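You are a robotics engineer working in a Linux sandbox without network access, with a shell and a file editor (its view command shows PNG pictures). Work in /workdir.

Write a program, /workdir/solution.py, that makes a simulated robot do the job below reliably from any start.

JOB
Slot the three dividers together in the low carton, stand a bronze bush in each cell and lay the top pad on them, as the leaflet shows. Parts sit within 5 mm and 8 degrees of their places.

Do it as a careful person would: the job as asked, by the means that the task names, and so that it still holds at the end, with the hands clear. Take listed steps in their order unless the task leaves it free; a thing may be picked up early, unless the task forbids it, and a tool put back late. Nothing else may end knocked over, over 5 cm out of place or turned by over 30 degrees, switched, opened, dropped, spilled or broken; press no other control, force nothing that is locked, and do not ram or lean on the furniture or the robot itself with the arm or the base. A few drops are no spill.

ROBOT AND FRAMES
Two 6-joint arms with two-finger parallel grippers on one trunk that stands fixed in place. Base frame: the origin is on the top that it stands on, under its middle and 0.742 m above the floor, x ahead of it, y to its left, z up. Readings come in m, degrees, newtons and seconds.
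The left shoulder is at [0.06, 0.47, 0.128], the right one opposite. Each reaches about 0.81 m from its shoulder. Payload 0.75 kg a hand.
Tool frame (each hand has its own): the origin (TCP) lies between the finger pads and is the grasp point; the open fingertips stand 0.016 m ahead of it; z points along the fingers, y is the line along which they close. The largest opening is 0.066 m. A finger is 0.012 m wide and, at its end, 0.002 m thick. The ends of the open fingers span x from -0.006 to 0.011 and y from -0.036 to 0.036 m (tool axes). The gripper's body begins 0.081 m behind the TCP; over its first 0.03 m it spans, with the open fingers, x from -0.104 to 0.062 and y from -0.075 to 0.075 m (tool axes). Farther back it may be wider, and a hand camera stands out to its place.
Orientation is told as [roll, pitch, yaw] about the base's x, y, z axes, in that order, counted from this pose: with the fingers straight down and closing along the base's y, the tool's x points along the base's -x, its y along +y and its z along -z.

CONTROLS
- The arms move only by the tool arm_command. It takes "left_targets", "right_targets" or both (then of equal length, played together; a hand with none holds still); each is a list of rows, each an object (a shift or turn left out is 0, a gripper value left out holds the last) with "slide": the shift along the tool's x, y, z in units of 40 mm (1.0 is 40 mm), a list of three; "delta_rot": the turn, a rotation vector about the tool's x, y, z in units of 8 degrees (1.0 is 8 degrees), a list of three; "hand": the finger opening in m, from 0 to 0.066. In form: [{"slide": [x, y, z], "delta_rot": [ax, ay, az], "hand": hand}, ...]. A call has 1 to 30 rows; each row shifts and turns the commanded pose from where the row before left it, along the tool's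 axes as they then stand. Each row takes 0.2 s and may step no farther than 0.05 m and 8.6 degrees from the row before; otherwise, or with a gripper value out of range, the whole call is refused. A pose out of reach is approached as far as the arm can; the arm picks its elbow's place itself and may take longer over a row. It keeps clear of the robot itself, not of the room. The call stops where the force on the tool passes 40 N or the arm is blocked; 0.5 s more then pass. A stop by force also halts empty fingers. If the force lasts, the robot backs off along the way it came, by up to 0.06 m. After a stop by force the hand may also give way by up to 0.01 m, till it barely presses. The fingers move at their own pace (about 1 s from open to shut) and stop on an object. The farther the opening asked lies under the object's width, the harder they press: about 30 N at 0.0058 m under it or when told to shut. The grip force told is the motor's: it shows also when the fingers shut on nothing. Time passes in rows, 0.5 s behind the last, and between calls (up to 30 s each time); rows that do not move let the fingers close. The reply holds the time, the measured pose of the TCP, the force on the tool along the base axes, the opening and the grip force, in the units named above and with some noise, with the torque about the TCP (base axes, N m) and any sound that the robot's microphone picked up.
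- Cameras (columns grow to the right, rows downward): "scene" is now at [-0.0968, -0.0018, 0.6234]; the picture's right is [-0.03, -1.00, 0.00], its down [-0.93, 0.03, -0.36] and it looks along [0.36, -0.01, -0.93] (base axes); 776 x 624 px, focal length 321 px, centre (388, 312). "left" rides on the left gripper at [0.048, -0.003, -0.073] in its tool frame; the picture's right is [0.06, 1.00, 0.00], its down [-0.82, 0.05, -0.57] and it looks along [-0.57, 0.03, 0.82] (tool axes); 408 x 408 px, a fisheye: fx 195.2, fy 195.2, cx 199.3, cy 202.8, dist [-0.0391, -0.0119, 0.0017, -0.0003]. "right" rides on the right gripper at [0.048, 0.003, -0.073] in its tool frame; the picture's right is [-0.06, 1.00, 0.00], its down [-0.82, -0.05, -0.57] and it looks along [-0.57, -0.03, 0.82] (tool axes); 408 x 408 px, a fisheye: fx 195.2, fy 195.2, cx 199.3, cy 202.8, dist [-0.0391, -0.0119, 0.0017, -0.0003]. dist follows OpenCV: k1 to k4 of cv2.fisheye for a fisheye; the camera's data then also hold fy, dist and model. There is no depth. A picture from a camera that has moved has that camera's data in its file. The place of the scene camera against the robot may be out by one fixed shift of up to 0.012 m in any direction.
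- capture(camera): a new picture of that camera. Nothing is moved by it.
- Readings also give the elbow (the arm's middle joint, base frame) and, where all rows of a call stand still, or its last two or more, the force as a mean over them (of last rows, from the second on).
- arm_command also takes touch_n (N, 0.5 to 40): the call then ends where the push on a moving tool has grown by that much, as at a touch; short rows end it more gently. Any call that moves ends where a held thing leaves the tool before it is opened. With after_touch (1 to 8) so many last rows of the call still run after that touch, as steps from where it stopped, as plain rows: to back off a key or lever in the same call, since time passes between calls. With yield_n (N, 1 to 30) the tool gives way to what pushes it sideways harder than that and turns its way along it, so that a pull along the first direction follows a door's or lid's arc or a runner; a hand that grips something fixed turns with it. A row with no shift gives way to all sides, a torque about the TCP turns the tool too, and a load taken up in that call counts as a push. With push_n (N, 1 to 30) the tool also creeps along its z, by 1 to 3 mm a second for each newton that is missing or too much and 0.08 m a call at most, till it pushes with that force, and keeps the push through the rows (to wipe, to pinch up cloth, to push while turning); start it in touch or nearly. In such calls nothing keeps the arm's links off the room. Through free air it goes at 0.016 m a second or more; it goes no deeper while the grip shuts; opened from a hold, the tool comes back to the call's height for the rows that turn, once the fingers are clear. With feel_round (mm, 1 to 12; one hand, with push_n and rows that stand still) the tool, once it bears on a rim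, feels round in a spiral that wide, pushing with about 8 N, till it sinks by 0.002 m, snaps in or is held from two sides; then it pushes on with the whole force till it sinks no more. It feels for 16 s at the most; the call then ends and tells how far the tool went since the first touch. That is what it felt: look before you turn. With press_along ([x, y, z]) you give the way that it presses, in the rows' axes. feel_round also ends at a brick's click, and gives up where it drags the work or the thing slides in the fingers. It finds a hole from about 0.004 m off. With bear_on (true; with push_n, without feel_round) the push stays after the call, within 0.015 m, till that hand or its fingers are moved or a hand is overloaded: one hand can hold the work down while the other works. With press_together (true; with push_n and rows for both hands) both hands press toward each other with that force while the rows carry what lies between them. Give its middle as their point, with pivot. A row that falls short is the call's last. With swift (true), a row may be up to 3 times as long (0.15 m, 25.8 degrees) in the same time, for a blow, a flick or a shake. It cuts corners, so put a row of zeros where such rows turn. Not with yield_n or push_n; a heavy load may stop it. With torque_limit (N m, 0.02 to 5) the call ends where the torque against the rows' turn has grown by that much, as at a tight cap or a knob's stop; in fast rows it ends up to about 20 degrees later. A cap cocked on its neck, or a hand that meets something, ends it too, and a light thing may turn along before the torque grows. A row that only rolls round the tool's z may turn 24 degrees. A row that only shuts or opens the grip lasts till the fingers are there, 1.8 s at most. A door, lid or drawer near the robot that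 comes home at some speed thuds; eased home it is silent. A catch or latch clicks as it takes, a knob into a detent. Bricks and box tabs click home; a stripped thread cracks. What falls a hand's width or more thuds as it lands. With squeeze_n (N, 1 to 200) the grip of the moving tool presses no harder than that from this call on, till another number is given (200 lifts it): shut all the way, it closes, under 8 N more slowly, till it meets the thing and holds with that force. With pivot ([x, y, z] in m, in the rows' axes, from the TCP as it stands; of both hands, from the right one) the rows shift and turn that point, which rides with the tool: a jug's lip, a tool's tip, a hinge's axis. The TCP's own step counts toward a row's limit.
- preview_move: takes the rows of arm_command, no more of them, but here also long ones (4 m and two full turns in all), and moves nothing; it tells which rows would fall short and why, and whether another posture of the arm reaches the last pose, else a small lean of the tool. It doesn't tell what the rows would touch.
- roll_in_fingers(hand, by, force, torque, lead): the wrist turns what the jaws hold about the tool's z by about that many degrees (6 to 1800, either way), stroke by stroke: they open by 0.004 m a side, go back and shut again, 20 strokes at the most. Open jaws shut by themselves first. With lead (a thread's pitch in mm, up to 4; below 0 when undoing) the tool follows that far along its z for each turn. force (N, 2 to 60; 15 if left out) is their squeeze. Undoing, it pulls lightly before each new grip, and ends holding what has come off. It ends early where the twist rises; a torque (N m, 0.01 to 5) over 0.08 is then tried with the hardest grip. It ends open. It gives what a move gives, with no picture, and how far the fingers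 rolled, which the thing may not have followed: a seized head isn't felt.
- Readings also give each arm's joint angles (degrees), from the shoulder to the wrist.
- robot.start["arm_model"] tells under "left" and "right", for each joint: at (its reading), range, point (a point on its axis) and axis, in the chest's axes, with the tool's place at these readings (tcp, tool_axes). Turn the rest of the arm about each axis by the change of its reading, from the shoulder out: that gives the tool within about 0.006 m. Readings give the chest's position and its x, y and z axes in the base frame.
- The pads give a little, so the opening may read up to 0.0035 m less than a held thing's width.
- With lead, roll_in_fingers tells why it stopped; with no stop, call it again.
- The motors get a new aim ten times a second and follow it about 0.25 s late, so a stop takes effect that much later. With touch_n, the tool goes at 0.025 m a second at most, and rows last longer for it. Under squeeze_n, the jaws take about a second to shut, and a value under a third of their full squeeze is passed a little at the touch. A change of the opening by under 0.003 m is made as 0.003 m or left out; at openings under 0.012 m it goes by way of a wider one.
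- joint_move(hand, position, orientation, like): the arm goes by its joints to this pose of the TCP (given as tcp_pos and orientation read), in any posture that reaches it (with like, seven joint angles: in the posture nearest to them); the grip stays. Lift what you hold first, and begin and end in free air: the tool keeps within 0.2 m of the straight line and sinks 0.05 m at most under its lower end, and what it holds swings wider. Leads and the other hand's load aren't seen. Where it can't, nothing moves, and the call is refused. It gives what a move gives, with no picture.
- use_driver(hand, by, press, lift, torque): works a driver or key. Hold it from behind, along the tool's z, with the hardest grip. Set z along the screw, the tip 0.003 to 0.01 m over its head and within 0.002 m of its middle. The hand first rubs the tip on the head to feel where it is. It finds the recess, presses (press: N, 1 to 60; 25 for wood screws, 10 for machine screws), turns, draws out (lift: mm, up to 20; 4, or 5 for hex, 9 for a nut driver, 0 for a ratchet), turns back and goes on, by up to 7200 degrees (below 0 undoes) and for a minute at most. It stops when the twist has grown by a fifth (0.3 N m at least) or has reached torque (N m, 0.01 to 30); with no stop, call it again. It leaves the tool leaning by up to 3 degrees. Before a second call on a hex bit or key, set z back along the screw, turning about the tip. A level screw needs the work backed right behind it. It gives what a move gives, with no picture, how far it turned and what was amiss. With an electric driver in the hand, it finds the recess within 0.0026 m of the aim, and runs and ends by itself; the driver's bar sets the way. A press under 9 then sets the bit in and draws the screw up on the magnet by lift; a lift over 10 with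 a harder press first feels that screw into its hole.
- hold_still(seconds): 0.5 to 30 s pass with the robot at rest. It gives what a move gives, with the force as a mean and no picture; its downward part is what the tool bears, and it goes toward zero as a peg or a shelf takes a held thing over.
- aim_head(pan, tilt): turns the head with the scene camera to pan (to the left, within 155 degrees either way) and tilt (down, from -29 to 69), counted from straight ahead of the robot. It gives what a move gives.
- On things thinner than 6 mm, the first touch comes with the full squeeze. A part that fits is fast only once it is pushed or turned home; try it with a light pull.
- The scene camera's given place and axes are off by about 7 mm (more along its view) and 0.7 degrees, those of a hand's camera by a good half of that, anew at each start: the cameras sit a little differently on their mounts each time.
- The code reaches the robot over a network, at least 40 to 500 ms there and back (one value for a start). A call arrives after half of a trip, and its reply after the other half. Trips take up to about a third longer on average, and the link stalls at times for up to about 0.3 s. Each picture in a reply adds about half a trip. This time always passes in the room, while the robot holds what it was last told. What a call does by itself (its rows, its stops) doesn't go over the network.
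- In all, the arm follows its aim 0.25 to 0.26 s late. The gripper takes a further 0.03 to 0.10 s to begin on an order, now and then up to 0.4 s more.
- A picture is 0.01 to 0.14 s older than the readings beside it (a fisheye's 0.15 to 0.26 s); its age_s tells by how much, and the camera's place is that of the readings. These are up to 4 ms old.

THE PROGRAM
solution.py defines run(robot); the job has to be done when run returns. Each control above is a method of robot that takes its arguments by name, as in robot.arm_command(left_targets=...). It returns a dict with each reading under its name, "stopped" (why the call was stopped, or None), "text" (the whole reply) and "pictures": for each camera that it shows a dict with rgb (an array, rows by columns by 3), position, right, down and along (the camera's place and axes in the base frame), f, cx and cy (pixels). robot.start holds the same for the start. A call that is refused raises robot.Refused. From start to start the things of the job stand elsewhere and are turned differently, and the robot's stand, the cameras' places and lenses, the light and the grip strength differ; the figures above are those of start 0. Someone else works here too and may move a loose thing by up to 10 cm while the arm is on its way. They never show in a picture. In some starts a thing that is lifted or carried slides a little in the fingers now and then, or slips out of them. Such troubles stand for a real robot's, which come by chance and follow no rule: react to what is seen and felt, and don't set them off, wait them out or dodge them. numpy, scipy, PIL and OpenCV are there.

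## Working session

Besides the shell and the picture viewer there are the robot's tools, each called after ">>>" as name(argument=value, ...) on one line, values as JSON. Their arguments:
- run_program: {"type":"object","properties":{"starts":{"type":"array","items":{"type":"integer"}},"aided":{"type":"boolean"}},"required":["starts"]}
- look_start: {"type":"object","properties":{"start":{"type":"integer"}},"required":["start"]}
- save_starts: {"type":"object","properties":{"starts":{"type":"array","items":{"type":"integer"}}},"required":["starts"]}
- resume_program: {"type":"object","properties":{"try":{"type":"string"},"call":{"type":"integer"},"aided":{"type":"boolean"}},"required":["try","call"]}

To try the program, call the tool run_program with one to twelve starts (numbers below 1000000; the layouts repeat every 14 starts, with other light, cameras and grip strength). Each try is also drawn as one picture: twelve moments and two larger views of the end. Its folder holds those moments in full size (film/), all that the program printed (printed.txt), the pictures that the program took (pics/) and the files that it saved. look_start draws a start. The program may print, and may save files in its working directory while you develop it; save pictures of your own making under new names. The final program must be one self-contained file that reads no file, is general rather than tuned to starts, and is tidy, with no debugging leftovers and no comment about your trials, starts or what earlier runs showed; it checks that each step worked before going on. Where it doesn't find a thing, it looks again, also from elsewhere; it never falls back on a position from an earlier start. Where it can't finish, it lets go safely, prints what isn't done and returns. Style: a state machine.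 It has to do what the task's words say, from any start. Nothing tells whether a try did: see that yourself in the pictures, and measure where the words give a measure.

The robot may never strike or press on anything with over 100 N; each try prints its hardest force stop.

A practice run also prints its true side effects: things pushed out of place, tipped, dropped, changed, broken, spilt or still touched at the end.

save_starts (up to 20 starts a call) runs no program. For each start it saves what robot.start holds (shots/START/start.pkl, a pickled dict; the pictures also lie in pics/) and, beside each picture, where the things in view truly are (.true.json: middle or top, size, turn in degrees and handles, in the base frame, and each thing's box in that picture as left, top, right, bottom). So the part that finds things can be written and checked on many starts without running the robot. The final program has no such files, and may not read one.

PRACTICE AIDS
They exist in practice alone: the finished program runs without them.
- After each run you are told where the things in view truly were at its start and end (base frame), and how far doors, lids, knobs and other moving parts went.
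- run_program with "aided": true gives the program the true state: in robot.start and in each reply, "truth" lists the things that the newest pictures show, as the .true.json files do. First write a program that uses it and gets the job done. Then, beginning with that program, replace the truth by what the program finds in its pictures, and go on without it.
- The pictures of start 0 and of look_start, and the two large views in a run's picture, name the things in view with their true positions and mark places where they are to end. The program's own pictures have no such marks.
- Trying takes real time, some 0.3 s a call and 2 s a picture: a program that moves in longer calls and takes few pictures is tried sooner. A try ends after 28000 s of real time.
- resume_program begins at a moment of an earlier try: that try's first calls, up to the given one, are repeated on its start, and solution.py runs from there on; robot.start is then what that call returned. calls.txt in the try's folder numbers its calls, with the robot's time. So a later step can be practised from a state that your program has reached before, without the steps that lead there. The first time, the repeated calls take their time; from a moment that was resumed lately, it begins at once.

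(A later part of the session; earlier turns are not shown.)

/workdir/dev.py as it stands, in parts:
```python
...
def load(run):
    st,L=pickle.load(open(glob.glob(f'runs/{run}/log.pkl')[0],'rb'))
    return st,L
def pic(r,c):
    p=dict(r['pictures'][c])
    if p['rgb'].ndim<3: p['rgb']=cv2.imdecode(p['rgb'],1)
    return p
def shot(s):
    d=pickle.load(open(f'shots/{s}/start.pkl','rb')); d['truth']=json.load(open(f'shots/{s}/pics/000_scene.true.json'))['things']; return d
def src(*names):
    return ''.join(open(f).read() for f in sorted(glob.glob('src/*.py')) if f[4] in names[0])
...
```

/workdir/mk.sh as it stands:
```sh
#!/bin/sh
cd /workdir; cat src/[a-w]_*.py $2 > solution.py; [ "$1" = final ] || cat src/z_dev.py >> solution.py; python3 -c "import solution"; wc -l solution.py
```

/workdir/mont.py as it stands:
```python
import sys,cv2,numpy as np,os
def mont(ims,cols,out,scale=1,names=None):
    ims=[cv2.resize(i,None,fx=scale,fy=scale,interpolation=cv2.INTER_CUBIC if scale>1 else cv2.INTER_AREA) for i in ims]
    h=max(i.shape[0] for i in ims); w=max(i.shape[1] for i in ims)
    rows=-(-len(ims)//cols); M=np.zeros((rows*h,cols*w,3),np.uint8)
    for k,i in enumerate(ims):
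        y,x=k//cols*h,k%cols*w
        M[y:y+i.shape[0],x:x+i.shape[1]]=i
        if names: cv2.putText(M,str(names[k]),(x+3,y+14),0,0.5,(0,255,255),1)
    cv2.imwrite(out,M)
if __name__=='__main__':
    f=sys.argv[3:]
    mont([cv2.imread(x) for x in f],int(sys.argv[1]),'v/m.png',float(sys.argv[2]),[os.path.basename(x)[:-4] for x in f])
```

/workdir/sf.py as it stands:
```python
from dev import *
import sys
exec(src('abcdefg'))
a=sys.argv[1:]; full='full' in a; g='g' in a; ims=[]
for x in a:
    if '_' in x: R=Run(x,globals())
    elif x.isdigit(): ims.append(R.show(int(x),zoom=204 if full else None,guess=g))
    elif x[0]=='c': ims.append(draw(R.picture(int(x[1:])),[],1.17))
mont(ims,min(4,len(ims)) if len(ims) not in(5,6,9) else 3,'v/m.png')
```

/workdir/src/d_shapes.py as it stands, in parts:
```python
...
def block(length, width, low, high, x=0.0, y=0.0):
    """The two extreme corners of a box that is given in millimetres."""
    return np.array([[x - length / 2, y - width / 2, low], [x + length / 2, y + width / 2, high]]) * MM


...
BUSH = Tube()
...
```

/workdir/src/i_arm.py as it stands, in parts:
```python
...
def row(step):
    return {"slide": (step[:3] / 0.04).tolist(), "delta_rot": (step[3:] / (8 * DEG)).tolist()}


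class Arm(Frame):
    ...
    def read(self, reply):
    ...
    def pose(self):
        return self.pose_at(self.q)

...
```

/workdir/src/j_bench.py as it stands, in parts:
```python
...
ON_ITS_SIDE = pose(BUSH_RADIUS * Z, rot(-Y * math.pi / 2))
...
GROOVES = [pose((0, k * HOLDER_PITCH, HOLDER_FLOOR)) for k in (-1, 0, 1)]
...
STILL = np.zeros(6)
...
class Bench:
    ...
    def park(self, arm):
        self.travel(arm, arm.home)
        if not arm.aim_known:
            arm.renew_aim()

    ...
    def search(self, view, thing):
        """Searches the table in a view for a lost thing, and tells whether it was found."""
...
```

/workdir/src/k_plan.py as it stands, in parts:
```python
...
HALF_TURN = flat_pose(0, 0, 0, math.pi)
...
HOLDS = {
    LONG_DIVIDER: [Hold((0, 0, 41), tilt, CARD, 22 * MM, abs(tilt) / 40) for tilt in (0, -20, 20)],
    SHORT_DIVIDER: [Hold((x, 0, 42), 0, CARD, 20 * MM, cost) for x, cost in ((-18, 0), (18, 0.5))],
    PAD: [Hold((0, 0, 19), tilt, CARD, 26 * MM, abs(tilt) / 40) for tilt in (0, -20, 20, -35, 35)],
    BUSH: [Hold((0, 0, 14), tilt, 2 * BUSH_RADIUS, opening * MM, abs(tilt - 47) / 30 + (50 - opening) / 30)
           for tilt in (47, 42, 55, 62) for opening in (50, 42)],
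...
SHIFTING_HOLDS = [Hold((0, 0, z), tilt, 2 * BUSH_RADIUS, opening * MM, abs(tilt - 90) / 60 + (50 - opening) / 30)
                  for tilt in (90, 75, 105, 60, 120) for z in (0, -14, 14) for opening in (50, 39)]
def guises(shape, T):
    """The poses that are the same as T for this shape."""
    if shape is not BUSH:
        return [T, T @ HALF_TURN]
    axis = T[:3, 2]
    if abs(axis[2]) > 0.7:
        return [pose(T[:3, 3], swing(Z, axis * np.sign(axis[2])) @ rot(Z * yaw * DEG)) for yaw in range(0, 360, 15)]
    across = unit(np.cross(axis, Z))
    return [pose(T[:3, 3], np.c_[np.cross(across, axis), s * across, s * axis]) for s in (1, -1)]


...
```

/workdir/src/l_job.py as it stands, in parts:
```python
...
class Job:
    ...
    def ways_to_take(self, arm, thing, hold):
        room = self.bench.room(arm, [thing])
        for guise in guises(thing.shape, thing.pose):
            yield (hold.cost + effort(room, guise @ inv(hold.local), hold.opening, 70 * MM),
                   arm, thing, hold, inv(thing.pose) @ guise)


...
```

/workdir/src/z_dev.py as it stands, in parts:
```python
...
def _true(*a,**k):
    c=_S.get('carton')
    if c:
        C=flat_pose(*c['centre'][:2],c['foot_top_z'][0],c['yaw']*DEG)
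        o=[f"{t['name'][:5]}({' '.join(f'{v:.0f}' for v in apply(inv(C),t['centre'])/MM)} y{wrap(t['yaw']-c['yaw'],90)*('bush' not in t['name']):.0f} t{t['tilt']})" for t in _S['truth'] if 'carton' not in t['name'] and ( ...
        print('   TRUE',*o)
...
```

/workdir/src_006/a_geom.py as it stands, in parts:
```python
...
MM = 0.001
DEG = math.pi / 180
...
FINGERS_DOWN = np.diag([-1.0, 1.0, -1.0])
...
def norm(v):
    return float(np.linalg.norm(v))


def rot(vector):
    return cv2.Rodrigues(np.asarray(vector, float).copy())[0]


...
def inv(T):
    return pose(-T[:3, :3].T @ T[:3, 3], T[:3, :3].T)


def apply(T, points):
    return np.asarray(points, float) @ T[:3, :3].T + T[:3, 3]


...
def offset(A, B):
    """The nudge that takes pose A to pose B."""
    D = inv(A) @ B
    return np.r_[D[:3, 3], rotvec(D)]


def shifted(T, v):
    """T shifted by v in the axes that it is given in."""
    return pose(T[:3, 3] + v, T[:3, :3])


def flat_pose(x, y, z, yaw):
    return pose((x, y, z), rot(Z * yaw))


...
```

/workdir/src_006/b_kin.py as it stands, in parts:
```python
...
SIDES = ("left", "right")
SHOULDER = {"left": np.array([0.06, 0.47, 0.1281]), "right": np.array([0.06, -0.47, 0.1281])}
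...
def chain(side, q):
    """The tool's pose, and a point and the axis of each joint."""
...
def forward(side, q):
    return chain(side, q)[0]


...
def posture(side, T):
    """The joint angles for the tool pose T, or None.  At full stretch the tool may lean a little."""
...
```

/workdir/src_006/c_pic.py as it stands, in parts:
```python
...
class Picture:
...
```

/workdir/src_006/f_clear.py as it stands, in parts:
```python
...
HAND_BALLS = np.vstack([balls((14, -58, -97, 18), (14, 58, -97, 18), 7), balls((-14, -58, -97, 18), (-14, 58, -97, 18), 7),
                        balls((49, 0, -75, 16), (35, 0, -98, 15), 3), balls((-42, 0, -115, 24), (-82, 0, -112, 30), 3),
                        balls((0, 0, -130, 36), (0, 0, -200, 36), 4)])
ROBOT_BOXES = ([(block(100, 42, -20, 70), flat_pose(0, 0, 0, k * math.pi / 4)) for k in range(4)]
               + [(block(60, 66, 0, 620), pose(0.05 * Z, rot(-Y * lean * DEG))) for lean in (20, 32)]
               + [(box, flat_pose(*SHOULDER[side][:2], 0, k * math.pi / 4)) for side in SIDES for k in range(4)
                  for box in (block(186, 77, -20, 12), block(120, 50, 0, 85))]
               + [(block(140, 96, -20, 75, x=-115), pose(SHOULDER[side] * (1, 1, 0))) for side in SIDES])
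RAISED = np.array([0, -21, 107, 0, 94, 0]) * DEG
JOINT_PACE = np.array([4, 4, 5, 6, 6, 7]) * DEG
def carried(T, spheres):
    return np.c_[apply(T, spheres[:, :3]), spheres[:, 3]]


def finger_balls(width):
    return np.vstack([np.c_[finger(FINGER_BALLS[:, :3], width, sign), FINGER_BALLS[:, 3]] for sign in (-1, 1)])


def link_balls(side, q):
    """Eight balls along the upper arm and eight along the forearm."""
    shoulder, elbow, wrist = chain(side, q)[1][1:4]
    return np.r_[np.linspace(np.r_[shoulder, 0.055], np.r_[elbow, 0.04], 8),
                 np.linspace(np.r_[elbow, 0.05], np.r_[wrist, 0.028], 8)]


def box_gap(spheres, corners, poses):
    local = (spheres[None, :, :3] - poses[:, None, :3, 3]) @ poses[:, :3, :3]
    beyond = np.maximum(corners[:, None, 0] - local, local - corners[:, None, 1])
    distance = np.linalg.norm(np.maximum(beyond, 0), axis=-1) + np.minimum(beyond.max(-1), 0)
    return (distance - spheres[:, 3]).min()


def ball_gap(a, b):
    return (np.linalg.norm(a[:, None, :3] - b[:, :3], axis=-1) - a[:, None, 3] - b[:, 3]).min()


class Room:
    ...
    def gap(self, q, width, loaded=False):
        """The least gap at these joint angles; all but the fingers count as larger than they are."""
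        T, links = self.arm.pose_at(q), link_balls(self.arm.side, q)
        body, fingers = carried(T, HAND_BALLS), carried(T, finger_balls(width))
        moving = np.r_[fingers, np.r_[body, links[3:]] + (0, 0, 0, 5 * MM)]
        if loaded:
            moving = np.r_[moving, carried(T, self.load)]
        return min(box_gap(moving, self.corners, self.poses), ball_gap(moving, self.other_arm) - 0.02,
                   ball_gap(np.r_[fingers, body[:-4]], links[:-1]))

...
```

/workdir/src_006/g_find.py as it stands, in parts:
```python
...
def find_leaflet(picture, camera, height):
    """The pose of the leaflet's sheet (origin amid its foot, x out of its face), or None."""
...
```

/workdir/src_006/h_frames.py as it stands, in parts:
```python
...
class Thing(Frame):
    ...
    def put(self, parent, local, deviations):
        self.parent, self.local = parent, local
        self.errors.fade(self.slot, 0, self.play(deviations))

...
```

```bash
cd /workdir && cat > sm.sh <<'E'
#!/bin/sh
# summary of runs
for d in runs/$1*; do echo "== $d $(grep -c '\] check' $d/printed.txt) checks; $(tail -1 $d/printed.txt)"; grep -n -E 'Setback| NO s|CRASH|Error|REFUSED|LOST|False|NOTE [0-9]+ (arm|joint)|chi(1[5-9]|[2-9][0-9]) |cannot|Not done|Done' $d/printed.txt | cut -c1-${3:-170} | head -${2:-14}; done
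E
chmod +x sm.sh; ./sm.sh 007; grep -h -E "lower|settle|mount" runs/007_start4/printed.txt | head -60
```

```text
== runs/007_start0 7 checks; cpu 68.908570686
151:   f97 left short divider@right NO s0.40 n4 chi0 -0.2 0.1 -0.0 0.0 0.1 0.1
317:cannot take bush
== runs/007_start1 2 checks; cpu 29.849585383
53:   f37 right carton@table ok s0.87 n156 chi17 -1.5 0.8 0.1 -0.1 0.1 -0.3
117:Setback: the left arm has no free way.
120:Setback: the left arm has no free way.
123:Setback: the left arm has no free way.
126:Setback: the left arm has no free way.
129:Setback: the left arm has no free way.
132:Setback: the left arm has no free way.
135:Setback: the left arm has no free way.
138:Setback: the left arm has no free way.
141:Setback: the left arm has no free way.
144:Setback: the left arm has no free way.
147:Setback: the left arm has no free way.
150:Setback: the left arm has no free way.
153:Setback: the left arm has no free way.
== runs/007_start4 8 checks; cpu 76.322722232
133:   f85 left short divider@right NO s0.58 n35 chi0 -0.0 -0.1 -0.3 -0.2 0.1 0.3
134:   f86 left short divider@right NO s0.58 n35 chi0 0.1 -0.1 -0.2 -0.3 -0.0 0.3
135:   f87 left short divider@right NO s0.59 n35 chi0 0.4 -0.0 -0.1 -0.3 -0.1 0.4
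136:Setback: the short divider is not seen in the fingers.
139:   f88 left short divider@right NO s0.55 n36 chi0 -0.0 -0.1 -0.1 -0.2 0.1 0.3
140:   f89 left short divider@right NO s0.56 n36 chi0 0.1 -0.1 -0.0 -0.2 0.1 0.4
141:   f90 left short divider@right NO s0.55 n36 chi0 0.2 -0.0 0.2 -0.2 0.2 0.4
142:Setback: the short divider is not seen in the fingers.
365:cannot take bush
== runs/007_start5 7 checks; cpu 74.014571164
315:cannot take bush
   mount [-1.7 -1.4 -6.1  0.   0.2  0. ] 0.79
   mount [-0.6  0.8 -4.7 -0.2  0.  -0.1] 0.79
   settle 1 True [-1.   0.  -0.5] 0.2
   settle 3 True [-0.  -0.3  0.4] 0.3
   lower 76..65 0.5 0.8 0.1 | 0.9 0.2 0.4 | 1.1 0.3 -0.0
   settle 1 True [-0.1  0.9  0.5] 0.2
   lower 62..53 -0.2 -0.5 -0.4 | -0.2 -0.1 0.7
   settle 1 True [ 0.8 -0.1 -0.9] 0.4
   lower 51..-1 -0.6 0.2 -0.6 | 0.3 0.2 0.0 | 0.2 -0.2 -0.0 | 0.2 -0.4 0.7 | 0.4 0.3 1.5 | -0.0 0.1 0.2 | 0.1 -0.2 -0.1 | 0.2 0.4 -0.1 | 0.1 -0.3 0.2 | 0.1 0.5 0.2 | 0.0 0.3 0.4 | 0.2 1.0 2.0
   settle 1 True [ 0.2 -0.9 -0. ] 0.3
   settle 1 True [-0.7 -0.1  0.4] 0.3
   lower 76..65 0.3 0.2 -1.2 | 0.2 1.0 1.4 | 0.2 1.4 0.7
   settle 1 True [ 0.1 -0.3  1.7] 0.3
   lower 62..53 -1.3 0.1 -0.3 | -0.2 -0.2 -0.4
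   settle 0 True [-0.1 -0.7  1.4] 0.3
   lower 51..-1 -0.1 0.5 0.7 | -0.6 -0.3 0.4 | -0.3 0.7 -0.4 | 0.1 -0.5 -0.1 | 0.3 0.2 0.8 | 0.3 -0.4 -0.0 | 0.3 -0.1 -0.1 | 0.5 0.1 0.1 | 0.3 -0.0 0.3 | 0.4 -0.1 0.1 | 0.2 -0.6 0.3 | 0.4 -0.1 1.7
   settle 1 True [-0.7  0.5 -0.2] 0.4
   settle 2 True [-0.7 -0.4 -0.8] 0.1
   lower 76..65 0.3 0.2 -0.4 | 0.0 0.9 2.1 | -0.5 0.1 -0.1
   settle 1 True [-0.5  1.   0.6] 0.3
   lower 62..53 -0.5 -0.2 0.6 | 0.8 0.0 0.1
   settle 2 True [1.  0.5 0. ] 0.2
   lower 51..-1 0.2 -1.4 -1.9 | 1.0 0.5 1.6 | 0.9 -0.1 0.7 | 0.4 -0.4 -0.0 | 0.3 -0.5 0.3 | 0.1 -0.1 -0.0 | 0.2 0.3 1.2 | 0.0 0.4 0.0 | 0.1 -0.5 0.0 | -0.1 -0.1 0.3 | 0.4 0.7 1.0 | -0.2 0.5 2.2
   settle 1 True [ 0.7 -0.2 -1.3] 0.2
   settle 1 True [ 0.9  0.5 -0.8] 0.4
   lower 76..65 1.6 -0.5 0.6 | 0.9 -0.0 -0.3 | 1.0 0.1 -0.1
   settle 4 True [-0.9  0.5 -1.7] 0.3
   lower 62..53 -0.1 -0.4 0.4 | 0.3 -0.5 2.9
   settle 1 True [ 0.6  0.  -0.3] 0.3
   lower 51..28 0.7 0.3 -0.3 | 1.3 -0.5 2.1 | 1.1 -0.7 0.8 | 0.2 -0.7 0.9 | -0.3 -0.2 0.1 | -0.4 -0.0 -0.1
   settle 1 True [ 0.1 -0.9  0.2] 0.2
   settle 1 True [-0.1 -0.7  1.3] 0.3
   lower 76..65 0.9 -0.5 0.8 | 1.0 0.2 -1.2 | 0.7 0.5 -0.9
   settle 1 True [0.7 0.2 0.7] 0.2
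   lower 62..53 0.6 0.6 -1.0 | 0.8 0.2 -1.0
   settle 0 True [-0.6  0.7 -1.9] 0.6
   lower 51..32 -0.1 -1.1 1.5 | -1.2 -0.1 0.1 | -1.2 0.5 -1.0 | -0.7 -0.7 0.3 | -0.3 -1.4 0.6
   settle 1 True [-0.1  0.4  0.3] 0.2
   settle 1 True [0.2 0.3 1. ] 0.2
   lower 76..65 0.2 -1.2 -0.0 | 0.7 -0.7 -0.2 | 0.9 -0.3 -0.0
   settle 1 True [-0.7 -0.1 -1. ] 0.3
   lower 62..53 0.9 1.0 0.4 | -0.5 -0.6 -0.4
   settle 0 True [-0.6 -0.1  1.3] 0.2
   lower 51..32 0.0 0.4 0.2 | -0.2 -0.0 -0.1 | -0.4 -0.1 0.2 | -0.4 -0.3 0.1 | -0.1 0.0 -0.0
   settle 1 True [-0.1  0.1 -0.7] 0.4
   settle 1 True [-0.7  0.5 -1. ] 0.4
   lower 76..65 1.2 -0.9 0.4 | 0.9 -0.1 -0.3 | 0.9 0.2 -1.4
   settle 1 True [ 1.   0.6 -0.9] 0.4
   lower 62..53 0.1 -0.6 0.3 | 0.5 -0.5 -0.7
   settle 1 True [ 0.6  0.2 -0.3] 0.3
   lower 51..32 0.9 -0.2 0.9 | 0.5 -0.1 0.1 | 0.7 -0.5 0.5 | -0.2 0.1 0.4 | -0.5 0.8 -0.7
   settle 1 True [-0.1  0.6  0.6] 0.1
   settle 1 True [0.5 0.2 0.4] 0.1
   lower 76..65 0.8 -1.1 -0.6 | 0.4 -1.4 -1.1 | 0.9 -0.9 -0.0
   settle 1 True [ 0.5 -0.4 -0.9] 0.3
   lower 62..53 0.1 -0.3 -1.0 | 1.1 0.3 1.6
   settle 0 True [-0.4 -0.3  1.2] 0.3
   lower 51..31 0.2 0.3 0.2 | -0.1 -0.1 0.1 | -0.3 -0.3 -0.0 | -0.3 -0.3 0.3 | 0.4 0.3 -0.3
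```

```bash
cd /workdir && sed -n 120,150p runs/007_start4/printed.txt | cut -c1-150; python3 sf.py 007_start4 77 81 85 88 007_start0 97 98
```

```text
   f77 right divider holder@table ok s0.85 n309 chi0 0.1 -0.8 0.3 0.0 -0.1 0.0
   f78 right short divider@divider holder ok s0.86 n35 chi0 0.2 0.0 0.0 -0.1 0.0 -0.0
   f79 right divider holder@table ok s0.83 n358 chi2 -0.3 0.2 -0.5 0.2 0.0 -0.1
   f80 right short divider@divider holder ok s0.84 n44 chi0 0.1 0.0 0.0 0.0 -0.0 0.1
   settle 1 True [-0.7  0.5 -0.2] 0.4
   f81 right divider holder@table ok s0.80 n324 chi1 0.1 0.5 -0.2 0.1 -0.0 0.1
   f82 right short divider@divider holder ok s0.83 n54 chi0 0.1 0.1 0.0 0.1 -0.0 -0.1
   settle 2 True [-0.7 -0.4 -0.8] 0.1
   grip 0.0029 25.8
[304s c171] carry right short divider [ 209. -262.   85.] [ 54. -17. 127.  -3.  71. -52.] 0.0029
   f83 right short divider@right ok s0.75 n32 chi0 -0.0 -0.2 0.1 -0.2 0.2 -0.1
[317s c176] enter right short divider [174.  -9.  80.] [79. 24. 76. -3. 81. 52.] 0.0029
   f84 left carton@table ok s0.75 n104 chi0 0.3 0.3 -0.0 0.1 -0.0 -0.1
   f85 left short divider@right NO s0.58 n35 chi0 -0.0 -0.1 -0.3 -0.2 0.1 0.3
   f86 left short divider@right NO s0.58 n35 chi0 0.1 -0.1 -0.2 -0.3 -0.0 0.3
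   f87 left short divider@right NO s0.59 n35 chi0 0.4 -0.0 -0.1 -0.3 -0.1 0.4
Setback: the short divider is not seen in the fingers.
[317s c177] recover
[319s c178] carry right short divider [174.  -9.  83.] [79. 24. 76. -3. 82. 52.] 0.0029
   f88 left short divider@right NO s0.55 n36 chi0 -0.0 -0.1 -0.1 -0.2 0.1 0.3
   f89 left short divider@right NO s0.56 n36 chi0 0.1 -0.1 -0.0 -0.2 0.1 0.4
   f90 left short divider@right NO s0.55 n36 chi0 0.2 -0.0 0.2 -0.2 0.2 0.4
Setback: the short divider is not seen in the fingers.
[319s c179] recover
[319s c179] carry right short divider [174.  -9.  83.] [79. 24. 76. -3. 82. 52.] 0.0029
   f91 left short divider@right ok s0.61 n35 chi0 -0.1 0.2 0.6 0.1 0.1 0.4
   f92 right short divider@right ok s0.85 n31 chi1 -0.0 -0.2 -0.2 -0.0 -0.5 -0.4
[319s c182] enter right short divider [174.  -9.  84.] [79. 24. 76. -3. 82. 52.] 0.0029
   f93 left carton@table ok s0.74 n105 chi0 -0.0 -0.0 -0.0 0.0 0.0 -0.0
   f94 left short divider@right ok s0.60 n35 chi0 -0.2 -0.0 0.1 -0.0 0.4 0.2
   f95 right carton@table ok s0.90 n138 chi2 -0.2 -0.2 -0.7 -0.1 -0.0 0.0
```

View /workdir/v/m.png

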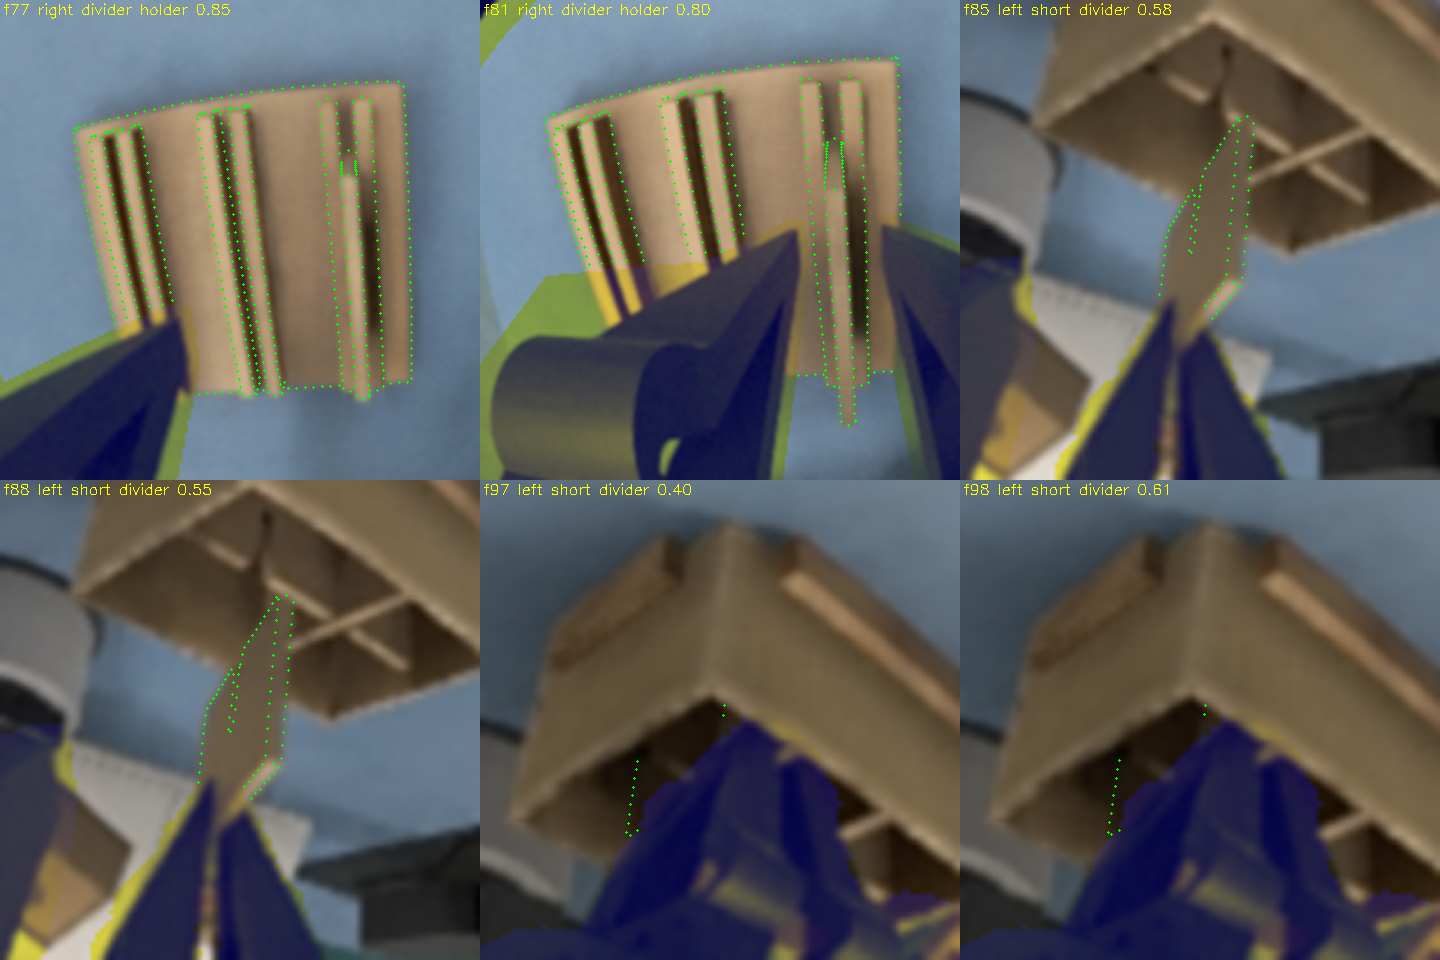

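```bash
cd /workdir && cat > src/x_prev.py <<'E'


def run(robot):
    import re, pickle
    bench = Bench(robot)
    for arm in bench.arms: bench.park(arm)
    arm = bench.arms[0]; rng = np.random.default_rng(1); out=[]
    while len(out) < 700:
        mast = len(out) >= 450
        a, r = (rng.uniform(-0.6, 2.2), rng.uniform(0.05, 0.16)) if mast else (rng.uniform(-2.6, 0.3), rng.uniform(0.11, 0.26))
        p = SHOULDER['left'] * (1, 1, 0) * (not mast) + (r * math.cos(a), r * math.sin(a), rng.uniform(0.01, 0.08))
        R = rot(rot(Z * rng.uniform(0, 7))[:, 0] * rng.uniform(0, 50) * DEG) @ rot(Z * rng.uniform(0, 7)) @ FINGERS_DOWN
        q = posture('left', pose(p, R))
        if q is None: continue
        mid = q + (RAISED - q) * (0, 1, 1, 0, 1, 0)
        path = list(np.linspace(arm.q, mid, 9)[1:]) + [q + (mid - q) * t ** 2 for t in np.linspace(1, 0, 23)[1:]]
        aims = [arm.aim] + [forward('left', q) for q in path]
        try: text = robot._r.preview_move(left_targets=[row(offset(a, b)) for a, b in zip(aims, aims[1:])])['text']
        except robot.Refused as e: text = 'refused ' + str(e)
        out.append((np.array(path), text))
    pickle.dump(out, open('prev.pkl', 'wb'))
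    print([t[:200] for _, t in out[:4]])
E
./mk.sh dev src/x_prev.py
```

```text
1697 solution.py
```

>>> run_program(starts=[0], aided=true)

```text
start 0: the program ran to its end; ended at 275 s after 704 calls; force stops 0; side effects: none; picture: runs/008_start0/film.png
truly, at the start (base frame, m): long divider middle [0.148, -0.224, 0.034], turned 124.0 degrees; short divider middle [0.115, -0.247, 0.034], turned 124.0 degrees; short divider middle [0.082, -0.269, 0.034], turned 124.0 degrees; bronze bush middle [0.238, -0.059, 0.013], turned -15.0 degrees; bronze bush middle [0.156, 0.248, 0.013], turned -73.0 degrees; bronze bush middle [0.152, 0.324, 0.013], turned -128.0 degrees; bronze bush middle [0.229, 0.189, 0.013], turned 153.0 degrees; bronze bush middle [0.251, 0.073, 0.013], turned -118.0 degrees; bronze bush middle [0.024, 0.336, 0.013], turned -105.0 degrees; top pad middle [0.025, 0.128, 0.011], turned -129.0 degrees; low carton middle [0.132, -0.037, 0.03], turned 92.0 degrees; divider holder middle [0.115, -0.247, 0.01], turned 124.0 degrees
truly, at the end (base frame, m): long divider middle [0.148, -0.224, 0.034], turned 124.0 degrees; short divider middle [0.115, -0.247, 0.034], turned 124.0 degrees; short divider middle [0.082, -0.269, 0.034], turned 124.0 degrees; bronze bush middle [0.238, -0.059, 0.013], turned -15.0 degrees; bronze bush middle [0.156, 0.248, 0.013], turned -73.0 degrees; bronze bush middle [0.152, 0.324, 0.013], turned -128.0 degrees; bronze bush middle [0.229, 0.189, 0.013], turned 153.0 degrees; bronze bush middle [0.251, 0.073, 0.013], turned -118.0 degrees; bronze bush middle [0.024, 0.336, 0.013], turned -105.0 degrees; top pad middle [0.025, 0.128, 0.011], turned -129.0 degrees; divider holder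 middle [0.115, -0.247, 0.01], turned 124.0 degrees
['every row is in reach', 'every row is in reach', 'every row is in reach', "left hand would fall short: row 27, 28, 29, 30 (row 27: the arm would meet the robot's body; short by 0.006 m and 0.0 degrees; no clear posture reaches the last pose from here; it does with the tool t"]
cpu 4.594225953
```

```bash
cd /workdir && cat > t18.py <<'E'
from dev import *
import re,collections
exec(src('abcdef'))
D=pickle.load(open('runs/008_start0/prev.pkl','rb'))
why=collections.Counter(); ok=[];bad=[]
for i,(path,t) in enumerate(D):
    m=re.search(r'\(row (\d+): ([^;]*); short by ([\d.]+) m and ([\d.]+)',t)
    why[(i>=450,m.group(2) if m else t[:40])]+=1
    if m:
        k=int(m.group(1))-1; ok+=[(i>=450,q) for q in path[max(8,k-2):k]]
        if 'body' in m.group(2): bad.append((i>=450,path[k],float(m.group(3))))
    elif 'every' in t: ok+=[(i>=450,path[-1])]
print(why)
def feats(q):
    T,pts,ax=chain('left',q); hb=carried(T,np.r_[finger_balls(.066),HAND_BALLS]); L=link_balls('left',q)
    g=lambda B:box_gap(hb,*(np.array(c) for c in zip(*B)))*1000
    return [g(ROBOT_BOXES[:4]),g(ROBOT_BOXES[4:6]),g(ROBOT_BOXES[6:]),ball_gap(hb,L[:2])*1000,ball_gap(hb,L[2:8])*1000,ball_gap(hb[:-4],L[8:-1])*1000,q[2]/DEG,q[4]/DEG,norm(pts[3]-pts[0])*1000]
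if __name__=='__main__':
  np.set_printoptions(precision=0)
  for m in (False,True):
    A=np.array([feats(q) for mm,q in ok if mm==m]);B=np.array([feats(q)+[s*1000] for mm,q,s in bad if mm==m])
    print('foot mast base shoulder upper fore q3 q5 wristdist');print(np.percentile(A,[0,1,5,20,50,95,100],axis=0)); print(len(B));print(B[:28])
E
python3 t18.py
```

```text
Counter({(False, 'every row is in reach'): 285, (False, "the arm would meet the robot's body"): 165, (True, 'every row is in reach'): 154, (True, "the arm would meet the robot's body"): 96})
foot mast base shoulder upper fore q3 q5 wristdist
[[ 43.  43.   7.  -9.   4.  25. 109.  15. 100.]
 [104. 103.  15.  -3.  17.  35. 117.  21. 128.]
 [139. 146.  21.   9.  43.  42. 126.  34. 164.]
 [182. 191.  35.  36.  65.  53. 138.  51. 192.]
 [242. 239.  51.  55.  82.  65. 146.  63. 231.]
 [437. 449. 120. 132. 135.  79. 160.  84. 327.]
 [501. 512. 147. 174. 163.  82. 172.  98. 400.]]
165
[[233. 246.  26.   4.  60.  63. 160.  58. 162.   6.]
 [199. 209.  32.  37.  59.  51. 147.  74. 229.   3.]
 [177. 153.  38.  53.  76.  55. 135.  88. 284.   9.]
 [228. 238.  44.  46.  60.  50. 143.  81. 247.   9.]
 [370. 380.  46.  50.  56.  43. 144.  76. 244.   6.]
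 [283. 297.  36.  15.  46.  55. 152.  60. 202.   3.]
 [420. 435.  38.  42.  80.  74. 150.  58. 212.   7.]
 [361. 373.  40. -17.  17.  50. 156.  66. 183.   5.]
 [250. 241.  21.  21.  71.  80. 161.  47. 160.   4.]
 [316. 328.  42.  47.  91.  76. 155.  39. 187.   4.]
 [419. 431.  46.  41.  86.  74. 152.  49. 202.   3.]
 [443. 451.  46.  -5.  11.  44. 157.  72. 180.   9.]
 [291. 291.  19.  51.  59.  47. 140.  69. 260.   3.]
 [239. 252.  13.  45.  86.  67. 152.  50. 203.   6.]
 [229. 229.  41.  40.  44.  41. 148.  75. 225.   9.]
 [199. 212.  39.  66.  80.  64. 139.  74. 266.   3.]
 [176. 189.  40.  47.  64.  67. 148.  73. 224.  12.]
 [232. 234.  36.  24.  58.  55. 150.  67. 214.   9.]
 [289. 295.  38.  30.  58.  67. 149.  68. 221.   6.]
 [246. 260.  15.  24.  77.  77. 159.  58. 171.   6.]
 [233. 245.  42.  40.  68.  62. 149.  82. 219.   3.]
 [218. 224.  35.  17.  57.  59. 156.  50. 185.   4.]
 [287. 292.  48.  48.  71.  54. 145.  69. 240.   4.]
 [237. 233.  17.  77.  65.  25. 134.  90. 291.   6.]
 [260. 273.  47.  38.  85.  70. 154.  48. 193.   3.]
 [195. 205.  22.  26.  65.  68. 162.  39. 152.   7.]
 [254. 269.   9.  37.  70.  58. 148.  59. 221.   3.]
 [228. 242.  34.  13.  59.  55. 157.  64. 176.   6.]]
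foot mast base shoulder upper fore q3 q5 wristdist
[[-16. -31. 121. 117. 115.  -3.  26.  10. 218.]
 [-11. -27. 144. 152. 136.   4.  29.  18. 257.]
 [ -6. -16. 192. 190. 155.  24.  56.  32. 318.]
 [  5.  -5. 225. 228. 185.  42.  81.  52. 385.]
 [ 29.  10. 271. 258. 202.  58.  97.  73. 442.]
 [117.  74. 327. 351. 224.  79. 128. 107. 560.]
 [182. 104. 364. 404. 224.  82. 149. 122. 601.]]
96
[[  2. -16. 248. 238. 220.  60. 106.  61. 409.   5.]
 [ -8.   6. 289. 338. 224.  58.  69.  88. 530.  13.]
 [ 50. -16. 298. 255. 157.  18.  83.  96. 489.  11.]
 [ 10.   4. 304. 312. 196.  47.  69. 103. 529.   3.]
 [ -1.   2. 306. 339. 201.  39.  66.  92. 537.   7.]
 [ 99.   1. 290. 263. 219.  59.  96.  86. 449.  19.]
 [ -6. -29. 258. 257. 224.  54. 102.  63. 426.   7.]
 [ 45.   9. 336. 306. 207.  40.  79.  85. 503.   5.]
 [ 26.  -5. 333. 322. 224.  74.  97.  56. 442.  20.]
 [ 16.  12. 327. 342. 134.  -4.  49. 116. 573.   8.]
 [ 39.  -9. 300. 286. 162.  22.  67. 113. 535.  14.]
 [ 16.  -0. 335. 320. 224.  58.  81.  72. 498.   6.]
 [ 71.   5. 317. 342. 183.  30.  58. 102. 556.   5.]
 [-18. -14. 213. 235. 201.  61. 102.  82. 426.   4.]
 [ -0.   2. 294. 305. 192.  45.  69. 106. 530.   4.]
 [ 10. -11. 274. 254. 201.  43.  94.  88. 455.   9.]
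 [133.   1. 314. 275. 224.  61.  96.  84. 449.  16.]
 [ 79.   5. 299. 268. 224.  71. 102.  70. 427.   9.]
 [136. -15. 323. 272. 217.  76. 112.  57. 388.   8.]
 [ 12. -14. 308. 307. 224.  77.  97.  57. 443.  14.]
 [ -8. -33. 271. 265. 224.  59. 103.  57. 422.   6.]
 [  3.  -8. 303. 265. 177.  34.  82.  85. 493.   4.]
 [ -5.   4. 295. 345. 186.  35.  57.  99. 558.   5.]
 [ 46.  -9. 258. 247. 189.  47.  89.  95. 473.   5.]
 [ 22. -10. 288. 283. 220.  64. 107.  47. 405.   9.]
 [ -5.  11. 303. 336. 187.  31.  62. 101. 547.   6.]
 [-10. -15. 234. 235. 220.  70. 108.  59. 402.   4.]
 [ 38.  -8. 283. 277. 195.  34.  82.  96. 495.   4.]]
```

```bash
cd /workdir && cat > t19.py <<'E'
from t18 import *
np.set_printoptions(precision=1)
Q=[q for m,q in ok if not m]+[q for m,q,s in bad if not m]; n=sum(not m for m,q in ok); y=np.r_[np.ones(n),-np.ones(len(Q)-n)]
Ts=np.array([shifted(forward('left',q),-SHOULDER['left']*(1,1,0)) for q in Q])
HB=np.r_[finger_balls(.066),HAND_BALLS]; S=np.array([carried(T,HB) for T in Ts])*1000
def boxm(p):
    lo=np.array([p[0],p[1],-50]);hi=np.array([p[2],100,p[3]]); b=np.maximum(lo-S[...,:3],S[...,:3]-hi)
    return (np.linalg.norm(np.maximum(b,0),axis=-1)+np.minimum(b.max(-1),0)-S[...,3]).min(1)-p[4]
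def cyl(p):
    b=np.stack([np.hypot(S[...,0]-p[3],S[...,1])-p[0],S[...,2]-p[1]],-1)
    return (np.linalg.norm(np.maximum(b,0),axis=-1)+np.minimum(b.max(-1),0)-S[...,3]).min(1)-p[2]
for f,p0 in ((boxm,[-200,-100,100,70,5]),(cyl,[90,70,10,0])):
    best=None
    for k in range(6):
        r=optimize.minimize(lambda p:np.mean(np.log1p(np.exp(np.clip(-y*f(p)/2,-50,50)))),np.array(p0)+np.random.randn(len(p0))*12,method='Nelder-Mead',options=dict(maxfev=500))
        if best is None or r.fun<best.fun: best=r
    g=f(best.x); print(f.__name__,best.x,best.fun,'wrong',np.mean(y*g<0),np.percentile(g[y>0],[0,1,5]),np.percentile(g[y<0],[50,90,95,100]))
E
python3 t19.py
```

```text
Counter({(False, 'every row is in reach'): 285, (False, "the arm would meet the robot's body"): 165, (True, 'every row is in reach'): 154, (True, "the arm would meet the robot's body"): 96})
boxm [-189.3 -111.3  126.3  104.4  -25.5] 0.7817463896129501 wrong 0.2230769230769231 [-21.1 -12.3  -6. ] [ 1.  12.1 16.  27.5]
cyl [ 263.2  240.6 -153.8   -3.8] 0.6361212686557908 wrong 0.15128205128205127 [-12.6  -5.3  -2.2] [-1.7 10.  24.  66.5]
```

```bash
cd /workdir && cat > t20.py <<'E'
from t18 import *
np.set_printoptions(precision=1)
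Q=[q for m,q in ok if not m]+[q for m,q,s in bad if not m]; n=sum(not m for m,q in ok); y=np.r_[np.ones(n),-np.ones(len(Q)-n)]
Ts=np.array([shifted(forward('left',q),-SHOULDER['left']*(1,1,0)) for q in Q])
im=np.full((700,1400,3),255,np.uint8)
for T,s in zip(Ts,y):
    c=(0,160,0) if s>0 else (0,0,255)
    p=apply(T,(0,0,-.11))*1000; cv2.circle(im,(int(350+p[0]*1.4),int(100-p[1]*1.4)),2,c,-1)
    cv2.circle(im,(int(700+np.hypot(*p[:2])*2),int(690-p[2]*2)),2,c,-1)
cv2.circle(im,(350,100),140,(0,0,0))
for k in range(8): cv2.line(im,(700+100*k,0),(700+100*k,700),(200,200,200)); cv2.line(im,(700,690-100*k),(1400,690-100*k),(200,200,200))
cv2.imwrite('v/m.png',im)
Ti=np.linalg.inv(Ts)
def f(p):
    c=(Ti[:,None,:3,3]*1000+np.linspace(0,p[0],4)[:,None]*Ti[:,None,:3,2]); S=p[1:].reshape(-1,4)
    c=c*1; c[...,1]=abs(c[...,1])
    return (np.linalg.norm(c[:,:,None]-S[:,:3],axis=-1)-S[:,3]).min((1,2))
for K in (1,2,3,5):
  best=None
  for k in range(8):
    p0=np.r_[60,(np.array([0,10,-100,130])+np.random.randn(K,4)*(40,20,40,5)).ravel()]
    r=optimize.minimize(lambda p:np.mean(np.log1p(np.exp(np.clip(-y*f(p)/2,-50,50)))),p0,method='BFGS',options=dict(maxiter=150))
    if best is None or r.fun<best.fun: best=r
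  g=f(best.x); print(K,best.x[0],best.x[1:].reshape(-1,4),best.fun,'wrong',np.mean(y*g<0),np.percentile(g[y>0],[0,1,5]),np.percentile(g[y<0],[50,90,95,100]))
E
python3 t20.py
```

```text
Counter({(False, 'every row is in reach'): 285, (False, "the arm would meet the robot's body"): 165, (True, 'every row is in reach'): 154, (True, "the arm would meet the robot's body"): 96})
1 38.90611556738436 [[ -3.4  25.6 -55.5 160. ]] 1.2488990931557524 wrong 0.19230769230769232 [-17.6 -10.9  -5.6] [-0.9 34.2 51.4 75.6]
2 41.06821293657239 [[ -21.6   13.3 -130.8  177.2]
 [  -0.8   31.7  -35.9  146.4]] 0.9308772271743435 wrong 0.18076923076923077 [-20.3  -7.8  -4.1] [-1.6 19.9 41.  73.6]
3 45.936225263595965 [[   1.6   30.9   -6.8  130.5]
 [ -57.8    1.5 -130.6  151.7]
 [  -3.2   32.1  -72.1  154.7]] 0.7981747832091088 wrong 0.17051282051282052 [-15.9  -8.2  -3.6] [-1.2 14.  35.3 74.1]
5 43.25647253036508 [[   0.9   30.1    1.1  128. ]
 [  -2.    34.7  -66.4  152.6]
 [ -60.9   -1.3  -97.8   89.8]
 [ -65.4   -8.1 -132.8  152.7]
 [ -18.2  -11.7  -52.5  135.4]] 0.7974880942608772 wrong 0.16282051282051282 [-18.8  -8.8  -3. ] [-1.5 14.1 33.9 73.1]
```

View /workdir/v/m.png

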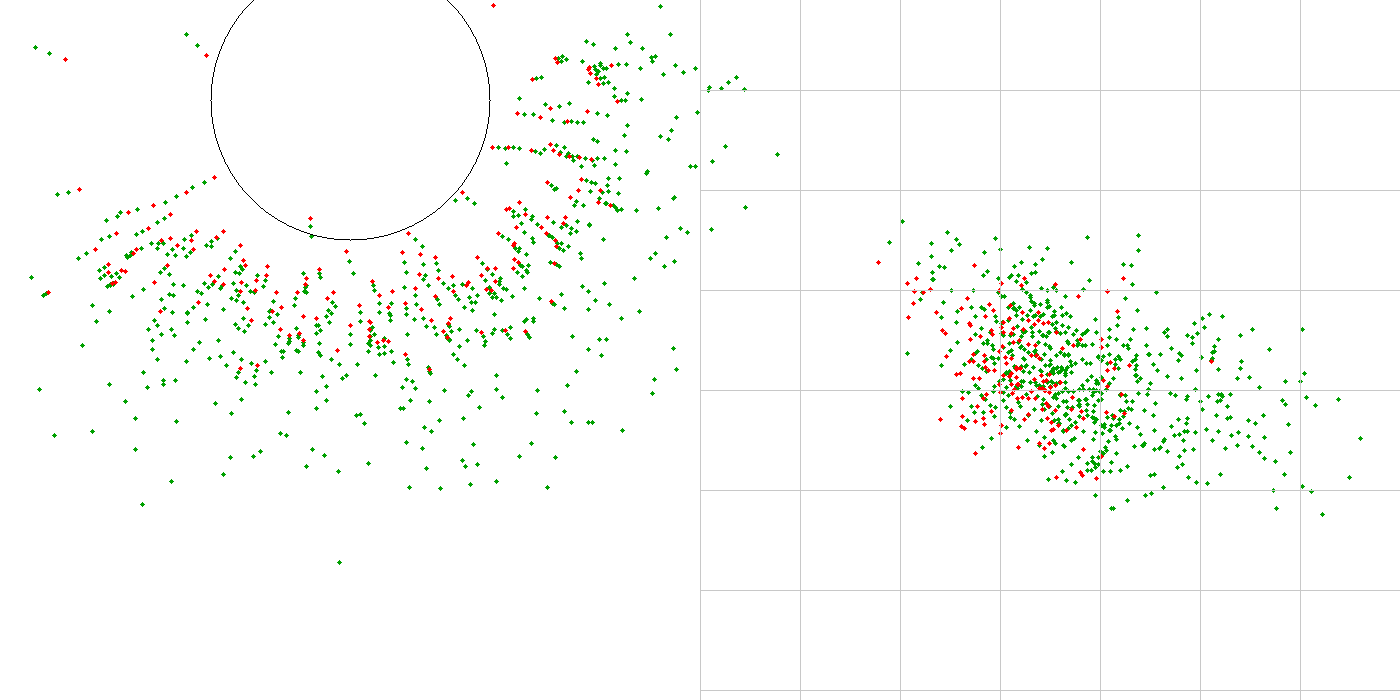

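```bash
cd /workdir && cat > t19.py <<'E'
from t18 import *
np.set_printoptions(precision=1)
Q=[q for m,q in ok if not m]+[q for m,q,s in bad if not m]; n=sum(not m for m,q in ok); y=np.r_[np.ones(n),-np.ones(len(Q)-n)]
Ts=np.array([shifted(forward('left',q),-SHOULDER['left']*(1,1,0)) for q in Q])
HB=np.r_[finger_balls(.066),HAND_BALLS]; S0=np.array([carried(T,HB) for T in Ts])*1000
def d(S,p): return np.sqrt((S[...,0]-np.clip(S[...,0],p[0],p[1]))**2+S[...,1]**2+(S[...,2]-p[2])**2)
def cap(p): return (d(S0,p)-S0[...,3]).min(1)-p[3]
def own(p):
    B=p[3:].reshape(-1,4); B=np.r_[B,B*(1,-1,1,1)]; S=B[:,:3]@Ts[:,:3,:3].transpose(0,2,1)+Ts[:,None,:3,3]*1000
    return (d(S,p)-B[:,3]).min(1)
for f,p0 in ((cap,[-100,0,40,100]),(own,[-100,0,40,0,30,0,128,0,34,-66,152,-60,0,-130,152]),(own,[-100,0,40,0,30,0,128,0,34,-66,152,-60,0,-130,152,0,0,-150,140,40,0,-90,130])):
    best=None
    for k in range(4):
        r=optimize.minimize(lambda p:np.mean(np.minimum(4,np.log1p(np.exp(np.clip(-y*f(p)/1.5,-50,50))))),np.array(p0)+np.random.randn(len(p0))*3,method='BFGS',options=dict(maxiter=100))
        if best is None or r.fun<best.fun: best=r
    g=f(best.x); print(f.__name__,best.x,best.fun,'wrong',np.mean(y*g<0),np.percentile(g[y>0],[0,1,5]),np.percentile(g[y<0],[50,90,95,100]))
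E
python3 t19.py
```

```text
Counter({(False, 'every row is in reach'): 285, (False, "the arm would meet the robot's body"): 165, (True, 'every row is in reach'): 154, (True, "the arm would meet the robot's body"): 96})
cap [-21.2  10.   33.3 110.6] 0.4876989445927181 wrong 0.1717948717948718 [-20.2 -13.3  -5.4] [-1.5 10.3 25.8 53.7]
own [ -21.1   10.    37.2   11.9   50.6   -6.2  109.3   -1.7   44.8  -63.8  139.6  -57.     2.9 -127.1  146.3] 0.44255366053072426 wrong 0.14487179487179488 [-11.7  -5.1  -0.3] [-0.6 19.8 33.7 70.9]
own [ -81.5   12.9   43.9   -0.4   36.2   -5.2  117.3   -0.5   43.7  -66.3  136.1  -56.3   -1.8 -122.7  137.1   -0.6   -3.4 -150.1  144.6   32.2    0.9  -89.1  118.4] 0.5993274475727723 wrong 0.1987179487179487 [-38.3 -25.2 -12.4] [-2.5  7.9 10.7 23.4]
```

```bash
cd /workdir && cat t16.py | head -30; python3 - <<'E'
p='/workdir/src/f_clear.py'; s=open(p).read()
s=s.replace('''               + [(box, flat_pose(*SHOULDER[side][:2], 0, k * math.pi / 4)) for side in SIDES for k in range(4)
                  for box in (block(186, 77, -20, 12), block(120, 50, 0, 85))]
''','')
s=s.replace('''RAISED = np''','''ARM_BASES = np.array([(*SHOULDER[side][:2], 0.035, 0.1) for side in SIDES])
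RAISED = np''')
s=s.replace('''        return min(box_gap(moving, self.corners, self.poses), ball_gap(moving, self.other_arm) - 0.02,
                   ball_gap(np.r_[fingers, body[:-4]], links[:-1]))''','''        return min(box_gap(moving, self.corners, self.poses), ball_gap(moving, self.other_arm) - 0.02,
                   ball_gap(np.r_[fingers, body], ARM_BASES), ball_gap(np.r_[fingers, body[:-4]], links[:-1]))''')
open(p,'w').write(s)
p='/workdir/src/k_plan.py'; s=open(p).read()
s=s.replace('''    return [pose(T[:3, 3], np.c_[np.cross(across, axis), s * across, s * axis]) for s in (1, -1)]''','''    return [pose(T[:3, 3], np.c_[np.cross(across, axis), s * across, s * axis] @ rot(Z * roll * DEG))
            for s in (1, -1) for roll in (0, -9, 9, -18, 18, -26, 26)]''')
open(p,'w').write(s)
E
cat > sim.py <<'E'
from dev import *
exec(src('abcdefghijklmnop'))
class Fake:
    class Refused(Exception): pass
    def __init__(s,st): s.start=st
    def preview_move(s,**k): return {'text':'ok'}
def world(n):
    st=shot(n); j=Job(Fake(st)); b=j.bench; T=st['truth']; g=lambda k:[t for t in T if k in t['name']]
    z=g('holder')[0]['foot_top_z'][0]; b.table.local=pose(Z*z)
    fp=lambda t,d=0:flat_pose(*t['centre'][:2],0,(t['yaw']+d)*DEG)
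    b.carton.put(b.table,fp(g('carton')[0]),STILL); b.pad.put(b.table,fp(g('pad')[0]),STILL)
    H=fp(g('holder')[0]); H=H if apply(inv(H),g('long')[0]['centre'])[1]<0 else H@HALF_TURN
    b.holder.put(b.table,H,STILL)
    for d,G in zip(b.dividers,GROOVES): d.put(b.holder,G,STILL)
    for d,t in zip(b.bushes,g('bush')): d.put(b.table,fp(t,90)@ON_ITS_SIDE,STILL)
    p=Picture(st['pictures']['scene']); b.leaflet=find_leaflet(p,p.told_pose,0)
    for a in b.arms: a.q=a.home.copy(); a.aim=forward(a.side,a.q)
    return j,b
E
cat > t21.py <<'E'
from sim import *
import sys,time
ARM_BASES[:,3]=float(sys.argv[1])
for n in [0,1,2,3,4,5,6,8,9,10,11,12,13]:
    try: j,b=world(n)
    except Exception as e: print(n,e); continue
    t0=time.time();o=[]
    for th in b.bushes+[b.pad]+b.dividers:
        if not th.parent: o.append('?');continue
        c=min(w[0] for a in b.arms for h in HOLDS[th.shape] for w in j.ways_to_take(a,th,h))
        o.append(f'{c:.1f}')
        if c>3.5 and th.shape is BUSH: o.append(f"[{(th.pose[:2,3]/MM).round()} {min(w[0] for a in b.arms for h in SHIFTING_HOLDS for w in j.ways_to_take(a,th,h)):.1f}]")
    print(n,*o,f'{time.time()-t0:.0f}s')
E
python3 t21.py 0.112
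```

```text
from dev import *
import time,sys
exec(src('abcdefghij').replace("        if merit > 1.15:","        print('   ',thing.name,[round(float(c[0]),2) for c in candidates],end='')\n        if merit > 1.15:"))
class R:
    Refused=KeyError
    def __init__(s,d): s.start=d
    def capture(s,camera): return s.start
for s in map(int,sys.argv[1:]):
    d=shot(s); t=time.time(); b=Bench(R(d)); v=b.look(); b.leaflet=find_leaflet(v.picture,v.camera.pose,0)
    for t_,g in zip(b.dividers,GROOVES): t_.put(b.holder,g,IN_GROOVE)
    b.take_stock(v); print('\n',s,'time',round(time.time()-t,1),end=' ')
    for th in b.things:
        if th not in b.located(): print('LOST',th.name,end=' '); continue
        tr=min([x for x in d['truth'] if th.name in x['name']],key=lambda x:norm(x['centre'][:2]-th.pose[:2,3]))
        yaw=heading(th.pose[:3,2])+math.pi/2 if th.shape is BUSH else heading(th.pose[:3,0])
        print(((th.pose[:2,3]-tr['centre'][:2])/MM).round().astype(int),round(wrap(yaw-tr['yaw']*DEG,math.pi)/DEG),'UP' if th.shape is BUSH and th.pose[2,2]>.5 else '',end=' ')
    print()
0 1.4 0.8 2.1 0.8 1.1 inf [[ 24. 336.] inf] 0.8 0.7 0.7 0.7 8s
1 0.8 0.9 1.7 0.8 1.1 1.5 0.7 0.7 0.6 0.7 6s
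2 0.8 0.9 3.0 0.8 1.3 1.2 0.7 0.7 0.6 0.6 5s
3 inf [[45. 89.] 1.8] 1.1 1.4 1.3 0.9 1.3 0.7 0.7 0.7 0.7 10s
4 1.3 0.9 1.4 1.0 1.0 1.3 1.3 0.7 0.6 0.7 5s
5 0.8 1.6 inf [[-19. 298.] 0.9] 0.9 1.0 0.9 0.7 0.7 0.7 0.7 8s
6 1.0 1.5 1.0 0.8 1.9 1.2 0.8 0.7 0.6 0.7 6s
8 0.8 0.9 1.1 0.9 1.1 1.9 0.7 0.7 0.7 0.7 5s
9 1.1 1.7 1.4 0.9 1.0 1.5 0.7 0.7 0.7 0.7 5s
10 0.8 1.3 1.0 1.7 1.8 1.3 0.7 0.7 0.7 0.6 6s
11 1.4 0.9 0.9 1.0 1.4 1.1 0.8 0.7 0.7 0.7 5s
12 1.3 2.1 0.8 1.4 1.2 1.2 0.8 0.7 0.7 0.7 6s
13 1.4 1.7 1.4 1.4 0.9 1.9 0.7 0.7 0.7 0.7 5s
```

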